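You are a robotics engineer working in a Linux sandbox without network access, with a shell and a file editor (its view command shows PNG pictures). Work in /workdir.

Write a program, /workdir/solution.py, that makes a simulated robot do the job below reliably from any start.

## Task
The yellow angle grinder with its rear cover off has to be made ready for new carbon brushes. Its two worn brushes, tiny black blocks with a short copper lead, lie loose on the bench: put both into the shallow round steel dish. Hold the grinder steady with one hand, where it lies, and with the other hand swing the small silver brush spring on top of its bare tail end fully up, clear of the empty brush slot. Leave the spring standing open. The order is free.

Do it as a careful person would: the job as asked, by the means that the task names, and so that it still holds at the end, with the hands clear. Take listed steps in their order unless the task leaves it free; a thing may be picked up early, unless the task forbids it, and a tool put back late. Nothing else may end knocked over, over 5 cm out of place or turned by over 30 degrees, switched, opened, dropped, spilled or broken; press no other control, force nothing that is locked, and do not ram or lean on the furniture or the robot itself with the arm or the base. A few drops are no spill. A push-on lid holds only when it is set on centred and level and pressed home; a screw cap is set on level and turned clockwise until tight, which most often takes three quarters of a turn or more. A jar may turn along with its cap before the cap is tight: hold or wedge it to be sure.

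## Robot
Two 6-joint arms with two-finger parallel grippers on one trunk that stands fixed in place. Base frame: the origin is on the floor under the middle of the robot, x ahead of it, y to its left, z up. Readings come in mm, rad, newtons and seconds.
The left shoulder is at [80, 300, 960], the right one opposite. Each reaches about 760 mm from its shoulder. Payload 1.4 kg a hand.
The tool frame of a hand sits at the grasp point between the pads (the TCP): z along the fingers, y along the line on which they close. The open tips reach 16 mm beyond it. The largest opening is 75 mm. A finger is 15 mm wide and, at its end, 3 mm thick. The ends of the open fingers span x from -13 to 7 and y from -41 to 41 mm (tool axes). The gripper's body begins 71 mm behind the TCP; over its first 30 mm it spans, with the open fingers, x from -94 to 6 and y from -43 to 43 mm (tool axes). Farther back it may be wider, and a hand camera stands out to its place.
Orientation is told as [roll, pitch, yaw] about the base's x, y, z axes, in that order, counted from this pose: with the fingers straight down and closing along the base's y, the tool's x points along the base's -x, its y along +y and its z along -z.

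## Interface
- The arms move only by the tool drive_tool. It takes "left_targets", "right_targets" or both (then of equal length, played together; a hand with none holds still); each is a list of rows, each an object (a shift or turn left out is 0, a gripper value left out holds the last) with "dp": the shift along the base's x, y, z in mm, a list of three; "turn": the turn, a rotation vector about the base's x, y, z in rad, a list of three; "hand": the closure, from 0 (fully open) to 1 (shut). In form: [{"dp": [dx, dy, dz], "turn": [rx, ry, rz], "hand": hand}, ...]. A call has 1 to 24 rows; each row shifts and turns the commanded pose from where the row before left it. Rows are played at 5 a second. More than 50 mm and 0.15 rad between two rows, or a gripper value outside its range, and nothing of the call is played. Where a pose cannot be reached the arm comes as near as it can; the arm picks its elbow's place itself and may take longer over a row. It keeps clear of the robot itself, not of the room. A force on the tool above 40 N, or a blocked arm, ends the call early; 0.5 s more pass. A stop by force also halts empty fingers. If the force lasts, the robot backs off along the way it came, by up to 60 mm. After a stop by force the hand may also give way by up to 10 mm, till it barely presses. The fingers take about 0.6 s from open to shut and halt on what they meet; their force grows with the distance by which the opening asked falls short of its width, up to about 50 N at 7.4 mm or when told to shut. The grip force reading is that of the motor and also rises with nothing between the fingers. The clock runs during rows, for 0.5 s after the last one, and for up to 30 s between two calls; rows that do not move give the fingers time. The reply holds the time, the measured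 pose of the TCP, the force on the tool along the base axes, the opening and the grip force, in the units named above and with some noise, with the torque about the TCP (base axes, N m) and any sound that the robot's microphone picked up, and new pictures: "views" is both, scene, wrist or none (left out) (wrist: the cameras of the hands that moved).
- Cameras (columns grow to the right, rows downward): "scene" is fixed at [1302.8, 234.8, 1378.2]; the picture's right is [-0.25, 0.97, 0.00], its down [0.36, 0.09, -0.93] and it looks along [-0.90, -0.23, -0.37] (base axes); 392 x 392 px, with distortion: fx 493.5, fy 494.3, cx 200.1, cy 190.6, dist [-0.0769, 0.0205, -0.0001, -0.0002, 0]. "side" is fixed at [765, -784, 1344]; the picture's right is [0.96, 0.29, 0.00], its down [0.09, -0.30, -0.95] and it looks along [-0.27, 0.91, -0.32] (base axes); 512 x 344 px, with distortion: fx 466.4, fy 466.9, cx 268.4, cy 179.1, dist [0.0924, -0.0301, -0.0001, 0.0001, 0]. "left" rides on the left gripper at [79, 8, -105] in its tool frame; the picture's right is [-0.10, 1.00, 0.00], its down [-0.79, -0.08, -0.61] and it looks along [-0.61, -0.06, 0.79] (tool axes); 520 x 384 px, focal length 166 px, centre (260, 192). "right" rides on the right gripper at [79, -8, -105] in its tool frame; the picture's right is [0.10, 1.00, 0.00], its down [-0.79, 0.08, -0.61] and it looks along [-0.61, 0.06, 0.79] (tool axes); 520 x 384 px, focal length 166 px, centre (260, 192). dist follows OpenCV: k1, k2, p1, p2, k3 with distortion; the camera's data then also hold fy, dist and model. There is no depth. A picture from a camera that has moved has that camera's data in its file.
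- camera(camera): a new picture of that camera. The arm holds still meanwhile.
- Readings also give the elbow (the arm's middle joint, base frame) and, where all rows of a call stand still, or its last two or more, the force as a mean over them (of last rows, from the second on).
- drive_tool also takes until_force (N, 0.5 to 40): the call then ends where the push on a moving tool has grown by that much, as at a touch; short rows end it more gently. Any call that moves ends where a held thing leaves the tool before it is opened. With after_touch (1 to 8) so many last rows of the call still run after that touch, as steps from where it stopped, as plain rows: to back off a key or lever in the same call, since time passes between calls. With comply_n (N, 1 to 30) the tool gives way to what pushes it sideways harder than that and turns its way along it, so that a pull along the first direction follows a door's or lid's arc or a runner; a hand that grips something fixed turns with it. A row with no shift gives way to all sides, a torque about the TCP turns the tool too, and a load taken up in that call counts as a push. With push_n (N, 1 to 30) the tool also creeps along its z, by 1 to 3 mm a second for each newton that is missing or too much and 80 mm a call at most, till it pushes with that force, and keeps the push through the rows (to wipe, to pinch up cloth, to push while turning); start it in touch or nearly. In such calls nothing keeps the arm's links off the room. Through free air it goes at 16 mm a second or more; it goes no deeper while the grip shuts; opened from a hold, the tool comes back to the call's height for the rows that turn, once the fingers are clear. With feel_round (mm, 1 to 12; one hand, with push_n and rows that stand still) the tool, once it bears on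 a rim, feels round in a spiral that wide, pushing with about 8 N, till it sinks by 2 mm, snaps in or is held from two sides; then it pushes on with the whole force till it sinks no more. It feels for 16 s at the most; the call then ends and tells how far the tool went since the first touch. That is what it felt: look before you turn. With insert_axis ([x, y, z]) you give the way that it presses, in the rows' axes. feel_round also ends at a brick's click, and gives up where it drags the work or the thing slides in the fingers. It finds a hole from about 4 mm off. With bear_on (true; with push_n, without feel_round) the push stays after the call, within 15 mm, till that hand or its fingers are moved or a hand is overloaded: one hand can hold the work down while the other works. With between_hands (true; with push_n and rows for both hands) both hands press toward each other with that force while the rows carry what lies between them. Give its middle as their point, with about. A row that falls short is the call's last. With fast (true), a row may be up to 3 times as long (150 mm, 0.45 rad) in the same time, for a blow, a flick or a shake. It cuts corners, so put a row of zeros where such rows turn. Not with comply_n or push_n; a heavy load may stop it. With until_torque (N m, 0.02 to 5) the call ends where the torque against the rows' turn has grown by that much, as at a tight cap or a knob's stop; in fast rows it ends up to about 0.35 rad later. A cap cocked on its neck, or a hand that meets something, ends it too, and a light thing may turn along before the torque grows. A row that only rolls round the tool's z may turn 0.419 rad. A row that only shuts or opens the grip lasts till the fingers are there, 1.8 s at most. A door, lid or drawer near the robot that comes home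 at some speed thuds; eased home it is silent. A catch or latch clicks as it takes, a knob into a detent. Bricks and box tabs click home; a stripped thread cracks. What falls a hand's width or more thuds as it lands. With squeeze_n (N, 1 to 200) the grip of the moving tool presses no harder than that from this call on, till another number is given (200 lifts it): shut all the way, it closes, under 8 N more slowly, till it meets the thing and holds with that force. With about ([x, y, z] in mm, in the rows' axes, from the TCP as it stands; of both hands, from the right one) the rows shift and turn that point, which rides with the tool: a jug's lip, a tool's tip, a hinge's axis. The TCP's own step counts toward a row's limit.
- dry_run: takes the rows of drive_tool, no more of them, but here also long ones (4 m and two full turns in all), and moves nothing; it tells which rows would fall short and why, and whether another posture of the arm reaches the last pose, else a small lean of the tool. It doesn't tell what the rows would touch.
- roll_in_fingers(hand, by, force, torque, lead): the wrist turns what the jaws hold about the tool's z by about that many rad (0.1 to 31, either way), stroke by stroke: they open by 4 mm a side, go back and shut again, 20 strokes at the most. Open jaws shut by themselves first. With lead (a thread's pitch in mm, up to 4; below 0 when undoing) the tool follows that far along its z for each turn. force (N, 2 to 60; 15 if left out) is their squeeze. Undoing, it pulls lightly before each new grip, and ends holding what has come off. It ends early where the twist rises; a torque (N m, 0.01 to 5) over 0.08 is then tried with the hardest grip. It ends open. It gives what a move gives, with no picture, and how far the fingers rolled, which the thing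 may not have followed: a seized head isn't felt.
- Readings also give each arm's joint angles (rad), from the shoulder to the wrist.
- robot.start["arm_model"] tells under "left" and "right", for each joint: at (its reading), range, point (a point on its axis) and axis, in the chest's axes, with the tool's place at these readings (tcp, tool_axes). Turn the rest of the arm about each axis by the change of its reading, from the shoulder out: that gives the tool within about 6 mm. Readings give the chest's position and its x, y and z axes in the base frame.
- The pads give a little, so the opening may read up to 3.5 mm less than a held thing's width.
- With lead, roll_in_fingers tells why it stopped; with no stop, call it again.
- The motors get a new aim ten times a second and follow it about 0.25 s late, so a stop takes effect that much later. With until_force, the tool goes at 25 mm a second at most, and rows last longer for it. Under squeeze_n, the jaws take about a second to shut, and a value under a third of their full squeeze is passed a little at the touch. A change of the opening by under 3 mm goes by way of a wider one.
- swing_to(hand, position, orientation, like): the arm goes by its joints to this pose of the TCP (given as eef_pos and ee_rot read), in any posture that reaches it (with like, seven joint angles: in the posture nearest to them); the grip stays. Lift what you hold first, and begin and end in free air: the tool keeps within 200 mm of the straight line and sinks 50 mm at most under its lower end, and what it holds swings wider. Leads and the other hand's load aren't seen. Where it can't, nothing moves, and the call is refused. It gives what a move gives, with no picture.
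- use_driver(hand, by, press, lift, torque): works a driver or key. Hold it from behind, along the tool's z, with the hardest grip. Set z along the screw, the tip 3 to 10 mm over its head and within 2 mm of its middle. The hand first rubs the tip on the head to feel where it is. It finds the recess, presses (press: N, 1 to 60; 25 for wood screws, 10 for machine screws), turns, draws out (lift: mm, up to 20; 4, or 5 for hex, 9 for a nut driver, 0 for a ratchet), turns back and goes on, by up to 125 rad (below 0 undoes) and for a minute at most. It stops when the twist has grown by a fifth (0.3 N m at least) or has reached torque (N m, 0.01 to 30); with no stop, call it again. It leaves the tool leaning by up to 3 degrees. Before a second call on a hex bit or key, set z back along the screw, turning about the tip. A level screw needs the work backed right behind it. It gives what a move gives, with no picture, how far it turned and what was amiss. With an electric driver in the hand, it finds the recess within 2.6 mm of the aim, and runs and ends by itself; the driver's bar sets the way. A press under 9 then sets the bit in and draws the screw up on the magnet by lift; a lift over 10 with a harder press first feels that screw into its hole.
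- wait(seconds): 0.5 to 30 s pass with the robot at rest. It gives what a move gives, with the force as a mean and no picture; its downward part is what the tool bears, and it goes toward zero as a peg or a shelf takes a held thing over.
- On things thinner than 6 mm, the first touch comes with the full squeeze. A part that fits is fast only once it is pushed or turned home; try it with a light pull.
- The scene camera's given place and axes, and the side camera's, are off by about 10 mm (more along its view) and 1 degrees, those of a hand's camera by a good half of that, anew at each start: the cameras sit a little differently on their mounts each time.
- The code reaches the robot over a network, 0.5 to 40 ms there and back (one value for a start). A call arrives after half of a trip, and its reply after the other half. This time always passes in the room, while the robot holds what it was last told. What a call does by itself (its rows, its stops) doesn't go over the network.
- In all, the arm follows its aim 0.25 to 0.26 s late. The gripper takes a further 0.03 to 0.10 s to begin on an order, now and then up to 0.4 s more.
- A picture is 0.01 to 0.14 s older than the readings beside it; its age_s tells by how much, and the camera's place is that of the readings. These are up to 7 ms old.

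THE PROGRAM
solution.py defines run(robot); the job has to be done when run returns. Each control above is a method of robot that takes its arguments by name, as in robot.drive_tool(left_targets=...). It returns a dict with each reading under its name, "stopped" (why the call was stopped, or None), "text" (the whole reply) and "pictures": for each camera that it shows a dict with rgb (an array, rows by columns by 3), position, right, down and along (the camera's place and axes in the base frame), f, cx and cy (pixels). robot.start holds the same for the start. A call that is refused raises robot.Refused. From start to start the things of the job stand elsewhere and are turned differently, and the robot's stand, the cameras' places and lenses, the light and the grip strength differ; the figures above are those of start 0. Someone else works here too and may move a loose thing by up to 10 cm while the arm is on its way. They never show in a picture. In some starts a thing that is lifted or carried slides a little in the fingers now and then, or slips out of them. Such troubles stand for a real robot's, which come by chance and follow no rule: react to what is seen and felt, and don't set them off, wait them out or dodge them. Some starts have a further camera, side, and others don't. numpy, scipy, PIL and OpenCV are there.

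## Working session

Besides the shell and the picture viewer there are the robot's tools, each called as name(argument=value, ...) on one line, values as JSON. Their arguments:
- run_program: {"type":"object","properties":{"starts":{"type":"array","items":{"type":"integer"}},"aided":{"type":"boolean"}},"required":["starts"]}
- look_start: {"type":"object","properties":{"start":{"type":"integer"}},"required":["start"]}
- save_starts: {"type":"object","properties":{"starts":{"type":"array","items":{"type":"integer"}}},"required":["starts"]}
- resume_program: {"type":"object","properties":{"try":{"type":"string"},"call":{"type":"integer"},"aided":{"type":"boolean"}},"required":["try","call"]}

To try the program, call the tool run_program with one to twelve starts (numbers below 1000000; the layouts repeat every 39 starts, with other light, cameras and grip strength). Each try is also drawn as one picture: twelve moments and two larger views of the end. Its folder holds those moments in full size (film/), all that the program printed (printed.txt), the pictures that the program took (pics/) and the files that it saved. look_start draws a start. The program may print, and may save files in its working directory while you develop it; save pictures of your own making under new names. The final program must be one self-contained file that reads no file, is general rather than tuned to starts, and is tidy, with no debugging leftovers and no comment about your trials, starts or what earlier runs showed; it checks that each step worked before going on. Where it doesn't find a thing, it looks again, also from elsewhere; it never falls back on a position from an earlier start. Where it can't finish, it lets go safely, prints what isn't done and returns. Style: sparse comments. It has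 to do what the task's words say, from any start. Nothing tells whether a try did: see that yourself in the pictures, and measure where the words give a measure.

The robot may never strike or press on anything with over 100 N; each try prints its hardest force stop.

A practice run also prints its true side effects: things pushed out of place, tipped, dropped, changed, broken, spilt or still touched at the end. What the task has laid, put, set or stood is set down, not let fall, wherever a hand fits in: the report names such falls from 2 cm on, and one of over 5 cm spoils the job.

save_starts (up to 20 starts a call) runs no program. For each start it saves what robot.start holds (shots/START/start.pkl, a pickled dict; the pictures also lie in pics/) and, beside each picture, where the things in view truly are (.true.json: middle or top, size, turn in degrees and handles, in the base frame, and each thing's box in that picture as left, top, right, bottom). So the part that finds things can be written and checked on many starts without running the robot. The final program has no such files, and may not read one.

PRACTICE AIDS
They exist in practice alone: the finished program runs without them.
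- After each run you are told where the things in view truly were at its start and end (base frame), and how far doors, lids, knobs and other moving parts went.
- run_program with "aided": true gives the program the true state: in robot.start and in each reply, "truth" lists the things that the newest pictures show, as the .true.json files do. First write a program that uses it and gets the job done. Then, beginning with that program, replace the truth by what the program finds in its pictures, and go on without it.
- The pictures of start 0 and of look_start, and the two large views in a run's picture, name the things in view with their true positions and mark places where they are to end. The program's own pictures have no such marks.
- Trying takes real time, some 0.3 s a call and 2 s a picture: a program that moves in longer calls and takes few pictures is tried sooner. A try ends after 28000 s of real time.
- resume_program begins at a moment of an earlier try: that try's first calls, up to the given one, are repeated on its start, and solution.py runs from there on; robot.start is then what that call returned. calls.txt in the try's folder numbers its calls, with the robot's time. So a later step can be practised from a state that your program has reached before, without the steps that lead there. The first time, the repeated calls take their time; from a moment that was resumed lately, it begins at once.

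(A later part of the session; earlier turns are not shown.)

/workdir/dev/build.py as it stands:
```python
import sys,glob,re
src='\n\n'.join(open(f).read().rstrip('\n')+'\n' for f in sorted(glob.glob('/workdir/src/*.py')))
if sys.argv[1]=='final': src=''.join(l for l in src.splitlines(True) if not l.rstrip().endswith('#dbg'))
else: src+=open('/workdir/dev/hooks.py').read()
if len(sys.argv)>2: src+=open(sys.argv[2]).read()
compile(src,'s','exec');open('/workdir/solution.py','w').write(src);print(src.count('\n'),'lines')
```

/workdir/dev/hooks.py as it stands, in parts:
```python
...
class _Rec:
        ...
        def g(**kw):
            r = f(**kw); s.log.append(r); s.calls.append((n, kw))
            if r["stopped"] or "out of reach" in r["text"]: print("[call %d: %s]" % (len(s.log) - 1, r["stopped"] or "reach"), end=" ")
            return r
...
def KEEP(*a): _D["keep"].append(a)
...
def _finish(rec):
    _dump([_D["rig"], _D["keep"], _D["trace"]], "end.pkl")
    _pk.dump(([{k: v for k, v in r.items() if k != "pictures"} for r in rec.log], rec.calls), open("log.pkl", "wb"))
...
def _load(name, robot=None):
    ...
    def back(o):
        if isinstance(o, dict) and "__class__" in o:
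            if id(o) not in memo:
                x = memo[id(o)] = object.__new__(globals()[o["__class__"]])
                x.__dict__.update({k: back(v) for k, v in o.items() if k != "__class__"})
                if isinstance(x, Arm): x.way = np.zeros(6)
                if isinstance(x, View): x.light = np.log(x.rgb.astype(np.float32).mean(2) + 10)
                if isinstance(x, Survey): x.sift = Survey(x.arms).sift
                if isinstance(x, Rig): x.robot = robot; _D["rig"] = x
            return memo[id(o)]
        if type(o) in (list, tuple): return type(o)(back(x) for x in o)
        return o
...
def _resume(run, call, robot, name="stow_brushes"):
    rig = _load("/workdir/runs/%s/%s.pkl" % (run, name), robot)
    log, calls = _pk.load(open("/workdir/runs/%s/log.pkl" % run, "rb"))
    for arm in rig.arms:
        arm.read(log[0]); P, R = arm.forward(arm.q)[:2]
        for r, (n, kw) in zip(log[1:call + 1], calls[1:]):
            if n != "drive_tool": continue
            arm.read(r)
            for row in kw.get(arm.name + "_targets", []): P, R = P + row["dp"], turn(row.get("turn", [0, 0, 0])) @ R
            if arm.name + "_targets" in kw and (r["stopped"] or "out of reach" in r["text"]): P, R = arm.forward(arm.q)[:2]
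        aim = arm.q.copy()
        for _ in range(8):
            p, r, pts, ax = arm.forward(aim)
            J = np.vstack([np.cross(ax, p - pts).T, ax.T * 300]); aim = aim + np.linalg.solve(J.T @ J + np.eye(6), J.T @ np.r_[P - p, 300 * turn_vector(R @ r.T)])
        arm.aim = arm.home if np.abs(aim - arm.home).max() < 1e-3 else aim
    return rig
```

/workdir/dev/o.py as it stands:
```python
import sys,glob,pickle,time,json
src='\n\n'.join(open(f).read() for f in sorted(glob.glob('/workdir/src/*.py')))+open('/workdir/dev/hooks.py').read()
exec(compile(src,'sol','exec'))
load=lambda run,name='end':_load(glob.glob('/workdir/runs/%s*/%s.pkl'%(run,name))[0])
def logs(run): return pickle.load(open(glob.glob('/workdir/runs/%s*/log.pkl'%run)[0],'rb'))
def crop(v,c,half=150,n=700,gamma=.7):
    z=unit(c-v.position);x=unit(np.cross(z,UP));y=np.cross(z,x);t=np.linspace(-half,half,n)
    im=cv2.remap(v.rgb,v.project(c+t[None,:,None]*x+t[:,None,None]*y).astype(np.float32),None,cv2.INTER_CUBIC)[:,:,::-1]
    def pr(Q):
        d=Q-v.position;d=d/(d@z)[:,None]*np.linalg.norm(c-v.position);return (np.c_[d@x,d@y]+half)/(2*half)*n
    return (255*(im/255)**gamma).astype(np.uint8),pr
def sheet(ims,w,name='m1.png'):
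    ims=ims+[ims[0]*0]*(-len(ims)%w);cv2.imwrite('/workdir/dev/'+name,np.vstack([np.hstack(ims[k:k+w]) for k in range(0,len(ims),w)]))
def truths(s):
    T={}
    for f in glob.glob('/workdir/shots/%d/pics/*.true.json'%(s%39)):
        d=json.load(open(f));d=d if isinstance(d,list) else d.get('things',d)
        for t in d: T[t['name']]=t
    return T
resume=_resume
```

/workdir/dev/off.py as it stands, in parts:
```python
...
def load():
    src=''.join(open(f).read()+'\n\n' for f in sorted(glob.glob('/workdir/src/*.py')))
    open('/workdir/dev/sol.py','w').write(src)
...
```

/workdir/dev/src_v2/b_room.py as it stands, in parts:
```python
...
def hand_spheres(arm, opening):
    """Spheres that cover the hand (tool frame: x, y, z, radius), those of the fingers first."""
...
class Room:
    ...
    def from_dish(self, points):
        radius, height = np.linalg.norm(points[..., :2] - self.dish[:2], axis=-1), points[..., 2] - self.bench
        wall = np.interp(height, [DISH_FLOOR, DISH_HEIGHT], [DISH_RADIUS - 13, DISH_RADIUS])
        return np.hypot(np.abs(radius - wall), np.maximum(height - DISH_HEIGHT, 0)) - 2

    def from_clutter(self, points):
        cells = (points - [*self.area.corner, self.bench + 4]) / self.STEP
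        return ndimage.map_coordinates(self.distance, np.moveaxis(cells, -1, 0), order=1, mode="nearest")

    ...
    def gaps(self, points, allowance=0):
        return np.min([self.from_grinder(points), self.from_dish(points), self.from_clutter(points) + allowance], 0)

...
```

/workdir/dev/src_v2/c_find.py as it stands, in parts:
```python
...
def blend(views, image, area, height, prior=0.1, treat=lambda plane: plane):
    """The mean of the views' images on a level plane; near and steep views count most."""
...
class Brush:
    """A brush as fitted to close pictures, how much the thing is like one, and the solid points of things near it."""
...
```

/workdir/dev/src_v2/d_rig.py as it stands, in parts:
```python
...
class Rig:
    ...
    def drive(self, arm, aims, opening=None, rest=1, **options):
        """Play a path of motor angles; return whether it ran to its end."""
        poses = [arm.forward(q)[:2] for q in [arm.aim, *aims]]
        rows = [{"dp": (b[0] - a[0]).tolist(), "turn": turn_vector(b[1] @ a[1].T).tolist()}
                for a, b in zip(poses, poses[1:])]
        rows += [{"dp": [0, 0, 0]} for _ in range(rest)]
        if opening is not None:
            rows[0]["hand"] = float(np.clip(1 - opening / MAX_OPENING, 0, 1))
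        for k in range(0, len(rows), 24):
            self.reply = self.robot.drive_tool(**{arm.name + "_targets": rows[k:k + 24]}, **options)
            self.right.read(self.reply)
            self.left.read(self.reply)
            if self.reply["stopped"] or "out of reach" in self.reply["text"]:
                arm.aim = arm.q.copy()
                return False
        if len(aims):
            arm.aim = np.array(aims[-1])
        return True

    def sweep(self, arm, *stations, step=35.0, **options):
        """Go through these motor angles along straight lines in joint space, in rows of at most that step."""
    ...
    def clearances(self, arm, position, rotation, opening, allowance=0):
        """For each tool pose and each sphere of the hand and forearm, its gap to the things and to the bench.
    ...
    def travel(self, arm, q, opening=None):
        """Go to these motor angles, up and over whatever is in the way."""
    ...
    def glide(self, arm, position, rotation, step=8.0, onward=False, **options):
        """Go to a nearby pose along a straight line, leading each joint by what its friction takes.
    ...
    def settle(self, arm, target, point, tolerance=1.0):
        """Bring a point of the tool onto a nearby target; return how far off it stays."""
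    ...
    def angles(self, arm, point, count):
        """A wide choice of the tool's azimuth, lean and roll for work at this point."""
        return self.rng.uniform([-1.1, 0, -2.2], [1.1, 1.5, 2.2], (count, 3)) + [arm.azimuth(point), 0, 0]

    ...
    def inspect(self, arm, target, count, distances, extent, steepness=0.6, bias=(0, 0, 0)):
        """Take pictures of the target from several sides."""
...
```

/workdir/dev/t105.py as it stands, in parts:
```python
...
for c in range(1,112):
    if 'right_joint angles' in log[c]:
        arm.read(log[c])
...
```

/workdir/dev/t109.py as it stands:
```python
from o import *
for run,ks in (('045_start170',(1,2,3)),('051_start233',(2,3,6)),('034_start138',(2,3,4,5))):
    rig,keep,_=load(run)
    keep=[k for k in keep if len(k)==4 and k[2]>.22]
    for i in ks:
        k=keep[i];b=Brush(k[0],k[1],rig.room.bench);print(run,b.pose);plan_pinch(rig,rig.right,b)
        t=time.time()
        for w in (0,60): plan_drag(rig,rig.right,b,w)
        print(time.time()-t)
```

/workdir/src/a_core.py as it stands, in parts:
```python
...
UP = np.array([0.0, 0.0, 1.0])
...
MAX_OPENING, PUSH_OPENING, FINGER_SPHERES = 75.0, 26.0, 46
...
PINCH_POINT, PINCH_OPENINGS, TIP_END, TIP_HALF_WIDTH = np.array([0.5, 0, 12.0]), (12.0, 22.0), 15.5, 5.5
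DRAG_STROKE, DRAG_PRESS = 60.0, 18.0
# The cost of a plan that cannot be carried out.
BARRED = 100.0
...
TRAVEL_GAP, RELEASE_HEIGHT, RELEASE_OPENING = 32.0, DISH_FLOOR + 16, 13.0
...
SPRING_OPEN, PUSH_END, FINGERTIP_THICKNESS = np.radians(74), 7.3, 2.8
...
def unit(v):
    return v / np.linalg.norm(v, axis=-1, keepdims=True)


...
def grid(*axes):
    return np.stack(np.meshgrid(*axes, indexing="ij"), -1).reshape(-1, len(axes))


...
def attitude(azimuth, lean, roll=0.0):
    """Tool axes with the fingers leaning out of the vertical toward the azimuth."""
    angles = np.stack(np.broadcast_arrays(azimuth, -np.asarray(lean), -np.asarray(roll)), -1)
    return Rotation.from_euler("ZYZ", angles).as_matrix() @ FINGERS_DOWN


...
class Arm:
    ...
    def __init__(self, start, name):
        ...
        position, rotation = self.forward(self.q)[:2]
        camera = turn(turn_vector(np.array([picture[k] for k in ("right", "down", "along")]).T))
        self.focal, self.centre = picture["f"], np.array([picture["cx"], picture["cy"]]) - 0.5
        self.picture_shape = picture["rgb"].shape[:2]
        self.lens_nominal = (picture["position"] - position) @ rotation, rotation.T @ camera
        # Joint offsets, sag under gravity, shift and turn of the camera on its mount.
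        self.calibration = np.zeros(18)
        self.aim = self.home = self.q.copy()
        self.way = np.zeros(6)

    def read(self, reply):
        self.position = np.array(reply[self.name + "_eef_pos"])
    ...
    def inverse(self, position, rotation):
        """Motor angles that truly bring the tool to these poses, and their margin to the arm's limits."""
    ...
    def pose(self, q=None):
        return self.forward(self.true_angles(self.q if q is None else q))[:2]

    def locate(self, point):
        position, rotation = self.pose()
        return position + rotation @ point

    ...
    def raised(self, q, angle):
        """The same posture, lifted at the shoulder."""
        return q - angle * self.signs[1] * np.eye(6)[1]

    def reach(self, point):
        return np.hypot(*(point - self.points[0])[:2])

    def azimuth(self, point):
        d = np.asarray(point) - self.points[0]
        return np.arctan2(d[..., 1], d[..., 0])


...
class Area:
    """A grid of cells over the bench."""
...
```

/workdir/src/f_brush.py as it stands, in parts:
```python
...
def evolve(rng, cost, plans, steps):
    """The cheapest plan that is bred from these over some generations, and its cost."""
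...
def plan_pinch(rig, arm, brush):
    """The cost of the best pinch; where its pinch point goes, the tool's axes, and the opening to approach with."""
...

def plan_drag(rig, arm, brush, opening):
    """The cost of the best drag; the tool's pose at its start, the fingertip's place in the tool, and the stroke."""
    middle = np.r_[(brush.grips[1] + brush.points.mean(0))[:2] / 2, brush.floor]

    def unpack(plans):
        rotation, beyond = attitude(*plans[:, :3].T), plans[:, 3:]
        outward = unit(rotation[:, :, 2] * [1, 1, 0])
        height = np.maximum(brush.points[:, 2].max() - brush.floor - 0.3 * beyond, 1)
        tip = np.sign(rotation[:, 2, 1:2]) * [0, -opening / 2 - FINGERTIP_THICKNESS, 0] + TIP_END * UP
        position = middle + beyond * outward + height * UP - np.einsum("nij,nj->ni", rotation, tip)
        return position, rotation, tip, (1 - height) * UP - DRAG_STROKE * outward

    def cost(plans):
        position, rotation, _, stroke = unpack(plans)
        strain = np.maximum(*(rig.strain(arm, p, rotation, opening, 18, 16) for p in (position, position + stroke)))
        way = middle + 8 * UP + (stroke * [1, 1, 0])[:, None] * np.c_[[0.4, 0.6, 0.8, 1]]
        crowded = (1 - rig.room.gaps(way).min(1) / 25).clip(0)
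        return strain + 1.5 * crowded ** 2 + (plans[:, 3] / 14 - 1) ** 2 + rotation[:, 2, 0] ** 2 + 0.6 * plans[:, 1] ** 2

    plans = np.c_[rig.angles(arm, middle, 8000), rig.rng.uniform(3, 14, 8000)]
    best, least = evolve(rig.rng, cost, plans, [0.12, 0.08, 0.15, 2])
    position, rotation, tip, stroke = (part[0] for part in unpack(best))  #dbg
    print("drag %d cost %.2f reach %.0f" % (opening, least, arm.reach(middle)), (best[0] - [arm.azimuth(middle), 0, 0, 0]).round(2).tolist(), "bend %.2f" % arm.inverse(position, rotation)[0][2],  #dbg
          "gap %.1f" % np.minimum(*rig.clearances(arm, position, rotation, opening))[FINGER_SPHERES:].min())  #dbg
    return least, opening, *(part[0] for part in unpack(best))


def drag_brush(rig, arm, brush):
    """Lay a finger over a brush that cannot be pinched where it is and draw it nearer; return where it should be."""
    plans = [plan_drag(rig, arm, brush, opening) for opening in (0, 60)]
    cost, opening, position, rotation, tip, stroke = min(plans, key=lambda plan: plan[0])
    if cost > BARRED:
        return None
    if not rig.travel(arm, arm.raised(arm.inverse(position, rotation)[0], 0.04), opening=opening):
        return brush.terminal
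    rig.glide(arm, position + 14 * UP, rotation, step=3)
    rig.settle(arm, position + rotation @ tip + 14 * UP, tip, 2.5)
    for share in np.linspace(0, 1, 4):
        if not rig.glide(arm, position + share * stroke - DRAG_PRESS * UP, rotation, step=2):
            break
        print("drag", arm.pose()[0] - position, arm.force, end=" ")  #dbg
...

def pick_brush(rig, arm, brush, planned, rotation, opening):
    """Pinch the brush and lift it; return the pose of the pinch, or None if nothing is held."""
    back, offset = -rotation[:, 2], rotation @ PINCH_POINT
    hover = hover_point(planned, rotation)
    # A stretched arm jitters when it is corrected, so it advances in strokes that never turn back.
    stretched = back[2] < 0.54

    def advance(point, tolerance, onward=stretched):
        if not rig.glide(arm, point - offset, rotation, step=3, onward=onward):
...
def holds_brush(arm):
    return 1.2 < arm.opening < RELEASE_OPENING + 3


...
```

```bash
cd /workdir; python - <<'E'
def sub(f,a,b):
    s=open(f).read();assert s.count(a)==1,(f,a,s.count(a));open(f,'w').write(s.replace(a,b))
f='src/f_brush.py'
s=open(f).read()
a=s.index('def plan_drag');b=s.index('def pick_brush')
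s=s[:a]+'''def plan_drag(rig, arm, brush, opening):
    """The cost of the best drag and its opening; the tool's pose over the brush, the fingertip in the tool, the stroke."""
    middle = np.r_[(brush.grips[1] + brush.points.mean(0))[:2] / 2, brush.floor]

    def unpack(plans):
        rotation, beyond = attitude(*plans[:, :3].T), plans[:, 3:]
        outward = unit(rotation[:, :, 2] * [1, 1, 0])
        tip = np.sign(rotation[:, 2, 1:2]) * [0, -opening / 2 - FINGERTIP_THICKNESS, 0] + TIP_END * UP
        height = brush.points[:, 2].max() - brush.floor + 3
        position = middle + beyond * outward + height * UP - np.einsum("nij,nj->ni", rotation, tip)
        return position, rotation, tip, -DRAG_STROKE * outward

    def cost(plans):
        position, rotation, _, stroke = unpack(plans)
        strain = np.maximum(*(rig.strain(arm, p, rotation, opening, 18, 16) for p in (position, position + stroke)))
        crowded = (1 - rig.room.gaps(middle + 8 * UP + stroke[:, None] * np.c_[[0.4, 0.6, 0.8, 1]]).min(1) / 25).clip(0)
        lean = plans[:, 1]
        return (strain + 1.5 * crowded ** 2 + (plans[:, 3] / 17 - 1) ** 2 + rotation[:, 2, 0] ** 2
                + 2 * (lean - 0.75) ** 2 + 100 * (lean - 1.3).clip(0) ** 2)

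    plans = np.c_[rig.angles(arm, middle, 8000), rig.rng.uniform(3, 17, 8000)]
    best, least = evolve(rig.rng, cost, plans, [0.12, 0.08, 0.15, 2])
    position, rotation, tip, stroke = (part[0] for part in unpack(best))  #dbg
    print("drag %d cost %.2f reach %.0f" % (opening, least, arm.reach(middle)), (best[0] - [arm.azimuth(middle), 0, 0, 0]).round(2).tolist(), "bend %.2f" % arm.inverse(position, rotation)[0][2],  #dbg
          "gap %.1f" % np.minimum(*rig.clearances(arm, position, rotation, opening))[FINGER_SPHERES:].min())  #dbg
    return least, opening, *(part[0] for part in unpack(best))


def drag_brush(rig, arm, brush):
    """Lay a finger over a brush that cannot be pinched where it is and draw it nearer; return where it should be."""
    plans = [plan_drag(rig, arm, brush, opening) for opening in (0, 60)]
    cost, opening, position, rotation, tip, stroke = min(plans, key=lambda plan: plan[0])
    if cost > BARRED:
        return None
    if not rig.travel(arm, arm.raised(arm.inverse(position, rotation)[0], 0.04), opening=opening):
        return brush.terminal
    rig.glide(arm, position + 5 * UP, rotation, step=3)
    rig.settle(arm, position + rotation @ tip + 3 * UP, tip, 2.5)
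    print("over", arm.pose()[0] - position, end=" ")  #dbg
    # Pressed on by the wrist alone, the fingertip does not slide outward.
    bow = DRAG_BOW * arm.signs[3] * np.eye(6)[3]
    rig.sweep(arm, *(arm.inverse(position + share * stroke, rotation)[0] + bow for share in np.linspace(0, 1, 7)), step=4)
    print("drag", arm.locate(tip) - position - rotation @ tip, arm.force, np.degrees(arm.aim - arm.q))  #dbg
    rig.sweep(arm, arm.raised(arm.q, 0.06), step=10)
    return brush.terminal + 0.5 * stroke


'''+s[b:]
open(f,'w').write(s)
sub('src/a_core.py','DRAG_STROKE, DRAG_PRESS = 60.0, 18.0','DRAG_STROKE, DRAG_BOW = 54.0, np.radians(7)')
sub(f,'return 1.2 < arm.opening < RELEASE_OPENING + 3','return arm.gripping and 1.2 < arm.opening < RELEASE_OPENING + 3')
sub('src/d_rig.py','''            rows[0]["hand"] = float(np.clip(1 - opening / MAX_OPENING, 0, 1))
''','''            rows[0]["hand"] = float(np.clip(1 - opening / MAX_OPENING, 0, 1))
            arm.gripping = opening == 0
''')
sub('src/a_core.py','''        self.way = np.zeros(6)

''','''        self.way, self.gripping = np.zeros(6), False

''')
sub('dev/hooks.py','x.way = np.zeros(6)','x.way = np.zeros(6); x.gripping = getattr(x, "gripping", False)')
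E
cat > dev/x_drag.py <<'E'
def run(robot):
    rec = _Rec(robot)
    rig = _resume(RUN, CALL, rec); arm = rig.right
    place = np.array(PLACE, float)
    if DISH: rig.room.dish = np.array(DISH, float)
    try:
        for k in range(N + 1):
            views = rig.inspect(arm, place, 3, (80, 260), 30)
            brush = Brush(views, place, rig.room.bench)
            print("close %.2f" % brush.likeness, brush.terminal, brush.terminal - place, np.degrees(brush.pose[3:]).round(), arm.reach(brush.terminal))
            KEEP(views, place, brush.likeness, brush.terminal)
            if brush.likeness < 0.2 or k == N or plan_pinch(rig, arm, brush)[0] < 0.25: break
            place = drag_brush(rig, arm, brush)
    finally:
        _finish(rec)
E
grep -n camera runs/055_start248/calls.txt | sed -n 19,36p | cut -d: -f2 | cut -d' ' -f1 | tr '\n' ' '; python - <<'E'
import pickle
log,calls=pickle.load(open('/workdir/runs/055_start248/log.pkl','rb'))
print([(k,calls[k][1].get('squeeze_n') or calls[k][1]['right_targets'][0].get('hand')) for k in range(1,130) if 'right_targets' in calls[k][1] and 'hand' in calls[k][1]['right_targets'][0]])
E
```

```text
46 48 52 56 60 67 77 82 87 92 97 100 114 118 122 126 130 133 [(54, 0.8222591950807563), (63, 5), (64, 15), (72, 0.8266666666666667), (73, 0.7066666666666667), (101, 0.19999999999999996)]
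```

```bash
cd /workdir; (echo "RUN,CALL,PLACE,DISH,N='055_start248',87,[789,-57,928],None,2"; cat dev/x_drag.py) > dev/x_tmp.py; python dev/build.py dev dev/x_tmp.py
```

```text
1723 lines
```

resume_program(try="055_start248", call=87)

```text
start 248: the program ran to its end; ended at 318 s after 45 calls; force stops 0; side effects: none; picture: runs/056_start248/film.png
truly, at the start (base frame, mm): worn carbon brush middle [787.0, -50.0, 927.0], turned 13.0 degrees; steel parts dish middle [720.0, 68.0, 941.0], turned 4.0 degrees; used carbon brush middle [700.0, -76.0, 927.0], turned -90.0 degrees; angle grinder middle [581.0, 182.0, 959.0], turned 0.0 degrees; guard clamp lever middle [559.0, 321.0, 955.0], turned to -0.0 degrees (shut 0.0, open 70.0); worn grinding disc middle [580.0, 298.0, 938.0], turned -90.0 degrees; disc guard middle [590.0, 269.0, 940.0], turned to -0.0 degrees (shut -40.0, open 40.0); cover screw middle [569.0, -408.0, 923.0], turned -140.0 degrees; rear cover middle [580.0, -241.0, 950.0], turned 1.0 degrees; spindle lock button middle [570.0, 257.0, 1002.0], slid to -0.0 (shut 0.0, open 4.0); solder spool middle [559.0, 442.0, 938.0], turned -90.0 degrees; grinder switch middle [615.0, 171.0, 963.0], slid to -0.0 (shut 0.0, open 12.0); cross-head screwdriver middle [569.0, -63.0, 928.0], turned -66.0 degrees; grinder cord middle [679.0, -331.0, 929.0]; tape lock slider middle [649.0, 434.0, 937.0], slid to 0.0 (shut 0.0, open 6.0); tape hook middle [653.0, 448.0, 937.0], slid to -0.0 (shut 0.0, open 48.0)
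truly, at the end (base frame, mm): worn carbon brush middle [787.0, -50.0, 927.0], turned 13.0 degrees; steel parts dish middle [720.0, 67.0, 941.0], turned 2.0 degrees; used carbon brush middle [723.0, 48.0, 937.0], turned 159.0 degrees; angle grinder middle [581.0, 182.0, 959.0], turned 0.0 degrees; grinder plug middle [790.0, -109.0, 933.0], turned -70.0 degrees; combination pliers handle middle [803.0, -216.0, 929.0], turned to 0.0 degrees (shut 0.0, open 32.0); combination pliers middle [818.0, -243.0, 929.0], turned 178.0 degrees; spindle lock button middle [570.0, 257.0, 1002.0], slid to -0.0 (shut 0.0, open 4.0); guard clamp lever middle [559.0, 321.0, 955.0], turned to -0.0 degrees (shut 0.0, open 70.0); insulating tape middle [800.0, -320.0, 929.0], turned -90.0 degrees; cross-head screwdriver middle [569.0, -62.0, 928.0], turned -67.0 degrees; worn grinding disc middle [580.0, 298.0, 938.0], turned -90.0 degrees; rear cover middle [580.0, -240.0, 950.0], turned 2.0 degrees; grinder cord middle [679.0, -330.0, 928.0]; disc guard middle [590.0, 269.0, 940.0], turned to -0.0 degrees (shut -40.0, open 40.0); pin spanner middle [869.0, 57.0, 924.0], turned -84.0 degrees
truly, parts that move: guard clamp lever turns from 0 (shut) to 70 (open) degrees: -0 at the start, -0 to -0 on the way, -0 at the end; disc guard turns from -40 (shut) to 40 (open) degrees: -0 at the start, -0 to -0 on the way, -0 at the end; spindle lock button slides from 0 (shut) to 4 (open) mm: -0 at the start, -0 to -0 on the way, -0 at the end; grinder switch slides from 0 (shut) to 12 (open) mm: -0 at the start, -0 to -0 on the way, -0 at the end; tape lock slider slides from 0 (shut) to 6 (open) mm: 0 at the start, 0 to 0 on the way, 0 at the end; tape hook slides from 0 (shut) to 48 (open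) mm: -0 at the start, -0 to -0 on the way, -0 at the end; brush box flap turns from 0 (shut) to 130 (open) degrees: -0 at the start, -0 to -0 on the way, -0 at the end; combination pliers handle turns from 0 (shut) to 32 (open) degrees: 0 at the start, 0 to 0 on the way, 0 at the end
[0.59 bulk 0.01 copper 0.17 block 1.00] close 0.59 [789.4 -54.1 930.2] [0.4 2.9 2.2] [11.  0.  0.] 769.5109129032307
pinch cost 0.52 lean 1.26 tilt -0.87 open 12 bend 0.49 gap 5.0 [ 1.9 -2.2 -0.3] others 0
drag 0 cost 1.37 reach 763 [0.27, 1.22, -1.56, 9.54] bend 0.52 gap 12.0
drag 60 cost 1.04 reach 763 [0.27, 1.32, -1.78, 9.31] bend 0.64 gap 15.5
over [ 0.7 -1.4  3.6] drag [-46.3 -24.9   0.2] [8.  3.  2.2] [-0.3 -0.   2.1  3.1 -0.6 -0.5]
[0.55 bulk 0.00 copper 0.19 block 0.99] close 0.55 [789.1 -53.9 930. ] [22.1 15.3 -0.2] [12.  0.  0.] 769.332714824802
pinch cost 0.52 lean 1.19 tilt -0.93 open 12 bend 0.48 gap 5.6 [ 2.5 -1.4  0. ] others 0
drag 0 cost 1.37 reach 763 [0.27, 1.24, -1.55, 10.54] bend 0.54 gap 10.5
drag 60 cost 1.03 reach 763 [0.26, 1.32, -1.78, 9.11] bend 0.64 gap 15.5
over [ 0.4 -0.7  3.8] drag [-47.  -24.9   0.7] [7.3 2.8 2.4] [-0.3  0.2  1.8  3.3 -0.6 -0.5]
[0.62 bulk 0.04 copper 0.23 block 1.00] close 0.62 [789.3 -54.2 930.2] [22.6 14.8  0.2] [11.  0.  0.] 769.3856931826894
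```

```bash
cd /workdir/dev; cat > t110.py <<'E'
from o import *
run=sys.argv[1]
rig,keep,_=load(run);arm=rig.right;room=rig.room
log,calls=logs(run);print(room.dish,room.bench)
ims=[]
for c in range(1,len(log)):
    if 'right_joint angles' not in log[c]: continue
    arm.read(log[c])
    if not int(sys.argv[2])<=c<=int(sys.argv[3]) or calls[c][0]!='drive_tool': continue
    P,R=arm.pose();h=hand_spheres(arm,arm.opening);C=P+h[:,:3]@R.T
    print(c,len(calls[c][1]['right_targets']),P,'%.1f'%arm.opening,*['%s %.1f #%d'%(n,g.min(),g.argmin()) for n,g in (('dish',room.from_dish(C)-h[:,3]),('clutter',room.from_clutter(C)-h[:,3]),('bench',C[:,2]-h[:,3]-room.bench),('tipz',(C[:,2]-h[:,3]-room.bench)[:4]),('bodyz',(C[:,2]-h[:,3]-room.bench)[46:]))])
    if str(c) in sys.argv[4:]:
        A=Area((560,-260),(860,140),0.5)
        im=np.dstack([blend(rig.survey.views[:18],lambda v:v.rgb[...,k].astype(np.float32),A,room.bench+10,0.001) for k in (2,1,0)])
        im=np.ascontiguousarray((255*(im/255).clip(0,1)**.7).astype(np.uint8))
        cv2.circle(im,tuple(((room.dish[:2]-A.corner)/A.step)[::-1].astype(int)),148,(0,0,255),1)
        for cc,r in zip(C,h[:,3]):
            if cc[2]-r-room.bench<50:
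                p=tuple(((cc[:2]-A.corner)/A.step)[::-1].astype(int));cv2.circle(im,p,int(r/A.step),(0,255,0),1);cv2.putText(im,'%d'%(cc[2]-r-room.bench),p,0,.45,(255,255,255),1)
        ims.append(im)
if ims: sheet(ims,2)
E
python t110.py 056 10 18 14 16
```

```text
[718.   60.  958.3] 917.2719939529939
10 7 [ 759.2  -96.4 1005.6] 22.2 dish 81.8 #3 clutter 40.3 #56 bench 66.1 #46 tipz 68.3 #1 bodyz 66.1 #0
12 6 [ 747.5  -99.  1090. ] 22.2 dish 137.1 #3 clutter 66.2 #56 bench 139.2 #46 tipz 153.5 #1 bodyz 139.2 #0
13 24 [ 763.3  -83.2 1107. ] 60.3 dish 128.1 #24 clutter 79.3 #56 bench 147.1 #44 tipz 155.0 #2 bodyz 157.3 #11
14 5 [ 762.9  -63.  1135.9] 60.3 dish 115.0 #40 clutter 85.0 #56 bench 151.6 #40 tipz 183.7 #0 bodyz 158.7 #2
15 14 [ 782.8  -54.8 1008.9] 60.3 dish 19.1 #40 clutter 46.1 #20 bench 37.6 #40 tipz 55.2 #0 bodyz 48.8 #2
16 14 [781.7 -49.7 973.6] 60.3 dish 22.1 #47 clutter 24.7 #20 bench 7.2 #40 tipz 19.6 #0 bodyz 19.8 #2
17 24 [737.7 -71.5 971. ] 60.0 dish 50.5 #23 clutter 20.2 #48 bench 7.6 #40 tipz 17.1 #0 bodyz 20.7 #2
18 2 [735.9 -73.1 970.5] 60.0 dish 51.3 #23 clutter 17.9 #48 bench 7.0 #40 tipz 16.5 #0 bodyz 20.1 #2
```

View /workdir/dev/m1.png

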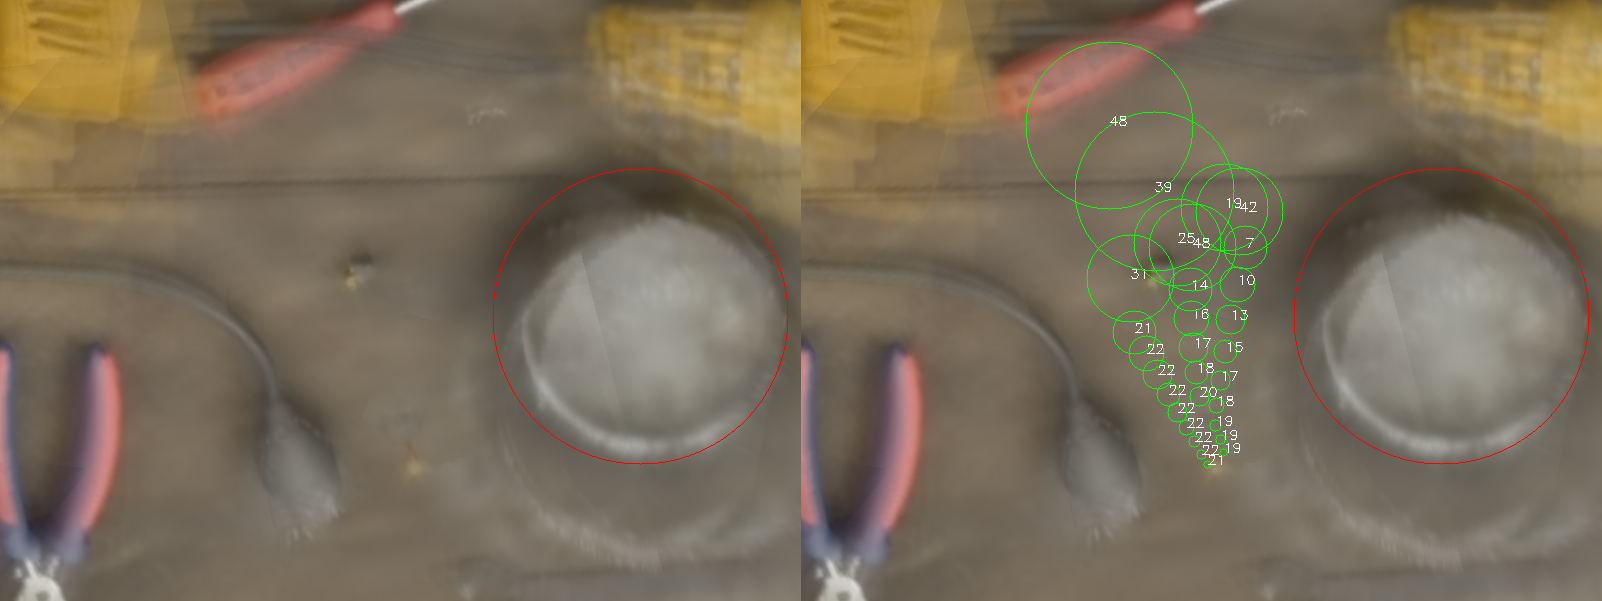

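```bash
cd /workdir/dev; python t110.py 055_start248 104 109;python t110.py 055_start248 141 147; python t110.py 053 17 23;  python t110.py 038 19 25; python - <<'E'
from o import *
rig,keep,_=load('056');arm=rig.right
for run,cs in(('056',(17,)),('055_start248',(107,108,109)),('038',(23,25)),('053',(19,21,45))):
    rig=load(run)[0];arm=rig.right;log,calls=logs(run)
    for c in cs:
        if 'right_joint angles' in log[c]:
            arm.read(log[c]);P,R=arm.pose();print(run,c,'down in tool',(-R[2]).round(3).tolist(),'tcp height %.1f'%(P[2]-rig.room.bench),arm.opening)
E
```

```text
[718.   60.  958.3] 917.2719939529939
104 2 [786.  -57.  974.7] 60.4 dish 9.5 #40 clutter 25.2 #14 bench 20.8 #2 tipz 20.8 #2 bodyz 35.3 #8
105 2 [786.  -57.1 974.6] 60.4 dish 9.6 #40 clutter 25.2 #14 bench 20.7 #2 tipz 20.7 #2 bodyz 35.4 #8
106 2 [785.8 -57.2 975.6] 60.4 dish 9.3 #40 clutter 25.5 #14 bench 21.7 #2 tipz 21.7 #2 bodyz 36.5 #8
107 18 [789.5 -56.3 959.4] 60.2 dish 14.5 #48 clutter 20.6 #56 bench 3.7 #44 tipz 6.0 #2 bodyz 15.3 #8
108 17 [773.5 -64.  959.9] 60.2 dish 29.3 #47 clutter 15.9 #56 bench 3.9 #44 tipz 6.5 #2 bodyz 15.5 #8
109 19 [756.8 -74.5 960.3] 60.1 dish 45.2 #47 clutter 10.6 #56 bench 3.7 #44 tipz 7.0 #2 bodyz 15.0 #8
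[718.   60.  958.3] 917.2719939529939
141 5 [ 678.  -162.6 1060.3] 60.5 dish 156.1 #3 clutter 56.7 #29 bench 108.1 #1 tipz 108.1 #1 bodyz 148.4 #0
143 5 [ 757.9 -142.9 1046.5] 60.5 dish 129.5 #3 clutter 66.0 #56 bench 92.2 #1 tipz 92.2 #1 bodyz 113.4 #0
145 2 [ 758.2 -143.1 1061.5] 60.5 dish 136.7 #3 clutter 66.0 #56 bench 107.1 #1 tipz 107.1 #1 bodyz 126.1 #0
146 22 [ 761.7  -53.3 1097.8] 60.5 dish 107.0 #32 clutter 92.4 #56 bench 123.5 #57 tipz 148.9 #2 bodyz 123.5 #11
147 5 [ 765.8  -50.9 1067.3] 60.5 dish 79.3 #26 clutter 89.3 #57 bench 97.0 #57 tipz 118.0 #2 bodyz 97.0 #11
[682.  43. 954.] 913.0795767411671
17 19 [748.2 -57.  922.4] 0.0 dish 9.6 #58 clutter 34.0 #41 bench -1.0 #1 tipz -1.0 #1 bodyz 7.4 #0
19 17 [730.5 -62.9 924.2] 0.0 dish 3.0 #57 clutter 37.3 #41 bench 0.9 #1 tipz 0.9 #1 bodyz 9.3 #0
21 19 [711.9 -63.  925.5] 0.0 dish 4.9 #57 clutter 36.6 #56 bench 2.3 #1 tipz 2.3 #1 bodyz 9.1 #0
23 20 [690.8 -62.1 927.1] 0.0 dish 19.1 #57 clutter 27.2 #46 bench 3.9 #1 tipz 3.9 #1 bodyz 10.7 #0
[716.   2. 960.] 920.9843771631944
19 4 [796.1 -86.8 960.5] 57.7 dish 10.8 #52 clutter 17.8 #41 bench 1.3 #41 tipz 4.0 #1 bodyz 13.1 #0
21 15 [778.2 -91.8 962.1] 57.5 dish 16.0 #58 clutter 19.2 #41 bench 2.1 #41 tipz 5.8 #1 bodyz 13.6 #0
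23 16 [759.7 -96.6 961.5] 58.0 dish 10.4 #57 clutter 21.9 #41 bench 1.6 #41 tipz 4.9 #1 bodyz 13.3 #0
25 16 [ 740.3 -101.8  961.8] 58.0 dish 10.0 #57 clutter 20.2 #56 bench 2.2 #41 tipz 5.2 #1 bodyz 13.9 #0
056 17 down in tool [-0.187, 0.941, 0.281] tcp height 53.8 60.0
055_start248 107 down in tool [0.024, 0.979, 0.204] tcp height 42.1 60.2
055_start248 108 down in tool [0.025, 0.979, 0.2] tcp height 42.6 60.2
055_start248 109 down in tool [0.022, 0.981, 0.191] tcp height 43.0 60.1
038 23 down in tool [-0.071, -0.964, 0.257] tcp height 40.5 58.0
038 25 down in tool [-0.069, -0.964, 0.259] tcp height 40.8 58.0
053 19 down in tool [-0.03, -0.875, 0.483] tcp height 11.1 0.0
053 21 down in tool [-0.041, -0.879, 0.476] tcp height 12.4 0.0
053 45 down in tool [-0.108, -0.759, 0.642] tcp height 15.7 0.0
```

```bash
cd /workdir; python - <<'E'
def sub(f,a,b):
    s=open(f).read();assert s.count(a)==1,(f,a,s.count(a));open(f,'w').write(s.replace(a,b))
f='src/f_brush.py'
sub(f,'''        lean = plans[:, 1]
        return (strain + 1.5 * crowded ** 2 + (plans[:, 3] / 17 - 1) ** 2 + rotation[:, 2, 0] ** 2
                + 2 * (lean - 0.75) ** 2 + 100 * (lean - 1.3).clip(0) ** 2)
''','''        grounded = (1 - (position[:, 2] + (rotation[:, 2] @ corners.T).min(1) - brush.floor) / 14).clip(0)
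        return (strain + 1.5 * crowded ** 2 + 4 * grounded ** 2 + (plans[:, 3] / 17 - 1) ** 2
                + rotation[:, 2, 0] ** 2 + 2 * (plans[:, 1] - 0.75) ** 2)
''')
sub(f,'''    middle = np.r_[(brush.grips[1] + brush.points.mean(0))[:2] / 2, brush.floor]
''','''    middle = np.r_[(brush.grips[1] + brush.points.mean(0))[:2] / 2, brush.floor]
    corners = grid([-94, 6], np.array([-1, 1]) * max(opening / 2 + 28, 43), [-68])
''')
E
(echo "RUN,CALL,PLACE,DISH,N='055_start248',87,[789,-57,928],None,2"; cat dev/x_drag.py) > dev/x_tmp.py; python dev/build.py dev dev/x_tmp.py; cd dev; python t109.py | grep -v "^[0-9]"
```

```text
1724 lines
[0.50 bulk 0.02 copper 0.21 block 1.00] 045_start170 [789.7 -56.8 928.1   0.2   0.    0. ]
pinch cost 0.56 lean 1.25 tilt -0.89 open 12 bend 0.48 gap 4.1 [ 2.5 -1.2 -0.2] others 6
drag 0 cost 1.62 reach 763 [0.25, 1.18, -1.56, 5.17] bend 0.48 gap 14.8
drag 60 cost 1.24 reach 763 [0.25, 1.33, -1.57, 7.88] bend 0.60 gap 20.8
[0.56 bulk 0.01 copper 0.16 block 1.00] 045_start170 [794.9 -53.  927.9   6.4   0.    0. ]
pinch cost 0.67 lean 1.28 tilt -0.91 open 15 bend 0.48 gap 1.6 [ 4.5 -0.6  1.9] others 0
drag 0 cost 2.33 reach 769 [0.26, 1.19, -1.55, 0.32] bend 0.49 gap 13.1
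drag 60 cost 1.70 reach 769 [0.26, 1.33, -1.57, 5.47] bend 0.51 gap 18.1
[0.47 bulk 0.02 copper 0.10 block 0.93] 045_start170 [803.8 -52.7 918.8   5.3   0.   -1.6]
pinch cost 1.94 lean 1.26 tilt -0.88 open 12 bend 0.50 gap 1.8 [11.1 -1.5 14.4] others 0
drag 0 cost 6.26 reach 774 [0.23, 1.18, -1.57, -5.38] bend 0.49 gap 6.0
drag 60 cost 3.69 reach 774 [0.25, 1.28, -1.57, -4.23] bend 0.48 gap 20.4
[0.47 bulk 0.01 copper 0.18 block 1.00] 051_start233 [749.9 -49.1 913.1   1.9   0.    1.6]
pinch cost 1.14 lean 1.06 tilt -0.60 open 12 bend 0.57 gap 3.6 [-2.7  3.1 14.7] others 0
drag 0 cost 0.27 reach 726 [-0.31, 1.03, 1.6, 14.46] bend 0.66 gap 17.2
drag 60 cost 0.38 reach 726 [-0.31, 1.14, 1.63, 15.37] bend 0.69 gap 20.6
[0.44 bulk 0.08 copper 0.24 block 0.99] 051_start233 [762.6 -59.9 913.1   0.8   0.    1.6]
pinch cost 1.44 lean 0.90 tilt 0.74 open 12 bend 0.48 gap 12.8 [-10.3   5.4  14.7] others 29
drag 0 cost 0.49 reach 733 [-0.29, 1.03, 1.59, 11.83] bend 0.60 gap 18.1
drag 60 cost 0.46 reach 733 [-0.3, 1.18, 1.59, 15.48] bend 0.67 gap 19.5
[0.31 bulk 0.00 copper 0.19 block 0.98] 051_start233 [776.5 -63.7 912.3   0.7   0.    1.6]
pinch cost 1.73 lean 0.99 tilt 0.82 open 12 bend 0.48 gap 7.3 [-6.1 -0.  11.8] others 0
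drag 0 cost 1.24 reach 745 [-0.28, 1.04, 1.59, 5.55] bend 0.48 gap 16.1
drag 60 cost 0.80 reach 745 [-0.29, 1.22, 1.57, 10.28] bend 0.63 gap 21.4
[0.42 bulk 0.01 copper 0.15 block 0.88] 034_start138 [ 785.6 -103.6  926.     4.3    0.3    0. ]
pinch cost 0.16 lean 1.13 tilt -0.89 open 13 bend 0.59 gap 7.9 [ 2.4  0.7 -0.1] others 5
drag 0 cost 1.63 reach 757 [-0.22, 1.12, 1.6, 3.78] bend 0.47 gap 12.5
drag 60 cost 1.08 reach 757 [-0.22, 1.3, 1.57, 9.12] bend 0.60 gap 19.4
[0.49 bulk 0.00 copper 0.11 block 0.99] 034_start138 [ 784.9 -103.3  926.7    4.2    0.     0. ]
pinch cost 0.14 lean 1.13 tilt -0.89 open 13 bend 0.57 gap 8.7 [ 2.5  0.2 -0.1] others 0
drag 0 cost 1.48 reach 756 [-0.23, 1.12, 1.61, 4.27] bend 0.48 gap 13.5
drag 60 cost 0.98 reach 756 [-0.23, 1.3, 1.57, 8.59] bend 0.63 gap 20.6
[0.21 bulk 0.06 copper 0.12 block 0.88] 034_start138 [ 779.5 -115.5  925.4    3.9    0.3    0. ]
pinch cost 0.09 lean 1.07 tilt -0.88 open 12 bend 0.63 gap 10.9 [ 1.1  0.4 -0.6] others 3
drag 0 cost 1.21 reach 750 [-0.25, 1.1, 1.61, 6.92] bend 0.49 gap 13.1
drag 60 cost 0.81 reach 750 [-0.35, 1.28, 1.58, 11.39] bend 0.63 gap 20.9
[0.24 bulk 0.00 copper 0.05 block 0.12] 034_start138 [ 778.1 -127.7  929.6    4.6    0.     1.6]
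pinch cost 0.88 lean 1.10 tilt -0.73 open 12 bend 0.48 gap 8.6 [5.1 2.1 2.4] others 0
drag 0 cost 1.20 reach 749 [-0.24, 1.1, 1.57, 6.55] bend 0.52 gap 14.2
drag 60 cost 0.93 reach 749 [0.3, 1.26, -1.57, 9.17] bend 0.63 gap 19.0
```

resume_program(try="055_start248", call=87)

```text
start 248: the program ran to its end; ended at 307 s after 50 calls; force stops 0; side effects: none; picture: runs/057_start248/film.png
truly, at the start (base frame, mm): worn carbon brush middle [787.0, -50.0, 927.0], turned 13.0 degrees; steel parts dish middle [720.0, 68.0, 941.0], turned 4.0 degrees; used carbon brush middle [700.0, -76.0, 927.0], turned -90.0 degrees; angle grinder middle [581.0, 182.0, 959.0], turned 0.0 degrees; guard clamp lever middle [559.0, 321.0, 955.0], turned to -0.0 degrees (shut 0.0, open 70.0); worn grinding disc middle [580.0, 298.0, 938.0], turned -90.0 degrees; disc guard middle [590.0, 269.0, 940.0], turned to -0.0 degrees (shut -40.0, open 40.0); cover screw middle [569.0, -408.0, 923.0], turned -140.0 degrees; rear cover middle [580.0, -241.0, 950.0], turned 1.0 degrees; spindle lock button middle [570.0, 257.0, 1002.0], slid to -0.0 (shut 0.0, open 4.0); solder spool middle [559.0, 442.0, 938.0], turned -90.0 degrees; grinder switch middle [615.0, 171.0, 963.0], slid to -0.0 (shut 0.0, open 12.0); cross-head screwdriver middle [569.0, -63.0, 928.0], turned -66.0 degrees; grinder cord middle [679.0, -331.0, 929.0]; tape lock slider middle [649.0, 434.0, 937.0], slid to 0.0 (shut 0.0, open 6.0); tape hook middle [653.0, 448.0, 937.0], slid to -0.0 (shut 0.0, open 48.0)
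truly, at the end (base frame, mm): worn carbon brush middle [788.0, -50.0, 927.0], turned 14.0 degrees; steel parts dish middle [720.0, 67.0, 941.0], turned 2.0 degrees; used carbon brush middle [723.0, 48.0, 937.0], turned 159.0 degrees; angle grinder middle [581.0, 182.0, 959.0], turned 0.0 degrees; grinder plug middle [790.0, -109.0, 933.0], turned -70.0 degrees; combination pliers handle middle [803.0, -216.0, 929.0], turned to 0.0 degrees (shut 0.0, open 32.0); combination pliers middle [818.0, -243.0, 929.0], turned 178.0 degrees; spindle lock button middle [570.0, 257.0, 1002.0], slid to -0.0 (shut 0.0, open 4.0); guard clamp lever middle [559.0, 321.0, 955.0], turned to -0.0 degrees (shut 0.0, open 70.0); insulating tape middle [800.0, -320.0, 929.0], turned -90.0 degrees; cross-head screwdriver middle [569.0, -62.0, 928.0], turned -67.0 degrees; worn grinding disc middle [580.0, 298.0, 938.0], turned -90.0 degrees; rear cover middle [580.0, -240.0, 950.0], turned 2.0 degrees; grinder cord middle [679.0, -330.0, 928.0]; disc guard middle [590.0, 269.0, 940.0], turned to -0.0 degrees (shut -40.0, open 40.0); pin spanner middle [869.0, 57.0, 924.0], turned -84.0 degrees
truly, parts that move: guard clamp lever turns from 0 (shut) to 70 (open) degrees: -0 at the start, -0 to -0 on the way, -0 at the end; disc guard turns from -40 (shut) to 40 (open) degrees: -0 at the start, -0 to -0 on the way, -0 at the end; spindle lock button slides from 0 (shut) to 4 (open) mm: -0 at the start, -0 to -0 on the way, -0 at the end; grinder switch slides from 0 (shut) to 12 (open) mm: -0 at the start, -0 to -0 on the way, -0 at the end; tape lock slider slides from 0 (shut) to 6 (open) mm: 0 at the start, 0 to 0 on the way, 0 at the end; tape hook slides from 0 (shut) to 48 (open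) mm: -0 at the start, -0 to -0 on the way, -0 at the end; upper brush spring turns from 0 (shut) to 80 (open) degrees: 0 at the start, 0 to 0 on the way, 0 at the end; brush box flap turns from 0 (shut) to 130 (open) degrees: -0 at the start, -0 to -0 on the way, -0 at the end
[0.59 bulk 0.01 copper 0.17 block 0.99] close 0.59 [789.3 -54.  930.1] [0.3 3.  2.1] [13.  0.  0.] 769.4412835990411
pinch cost 0.52 lean 1.19 tilt -0.93 open 12 bend 0.48 gap 5.5 [ 2.4 -1.3 -0.1] others 2
drag 0 cost 1.61 reach 763 [0.27, 1.19, -1.57, 6.65] bend 0.49 gap 15.2
drag 60 cost 1.23 reach 763 [0.26, 1.34, -1.57, 8.03] bend 0.62 gap 21.3
over [ 0.7 -0.3  5.1] drag [-52.4 -24.6 -17.7] [7.5 3.6 0.7] [-0.4 -0.5  1.4  1.4 -0.1  0.5]
[0.55 bulk 0.00 copper 0.23 block 0.98] close 0.55 [789.6 -54.1 930. ] [22.8 15.  -0.2] [13.  0.  0.] 769.7220532268099
pinch cost 0.52 lean 1.19 tilt -0.93 open 12 bend 0.48 gap 5.2 [ 2.7 -1.9  0.2] others 0
drag 0 cost 1.61 reach 763 [0.28, 1.18, -1.56, 5.13] bend 0.48 gap 16.1
drag 60 cost 1.25 reach 763 [0.26, 1.34, -1.57, 7.58] bend 0.62 gap 20.8
over [ 0.6 -0.6  2.7] drag [-52.9 -24.2 -17. ] [7.4 4.3 0.7] [-0.4 -0.3  1.   1.9 -0.3  0.4]
[0.63 bulk 0.04 copper 0.25 block 1.00] close 0.63 [790.5 -54.  930.1] [23.4 14.9  0.1] [14.  0.  0.] 770.5895084490189
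```

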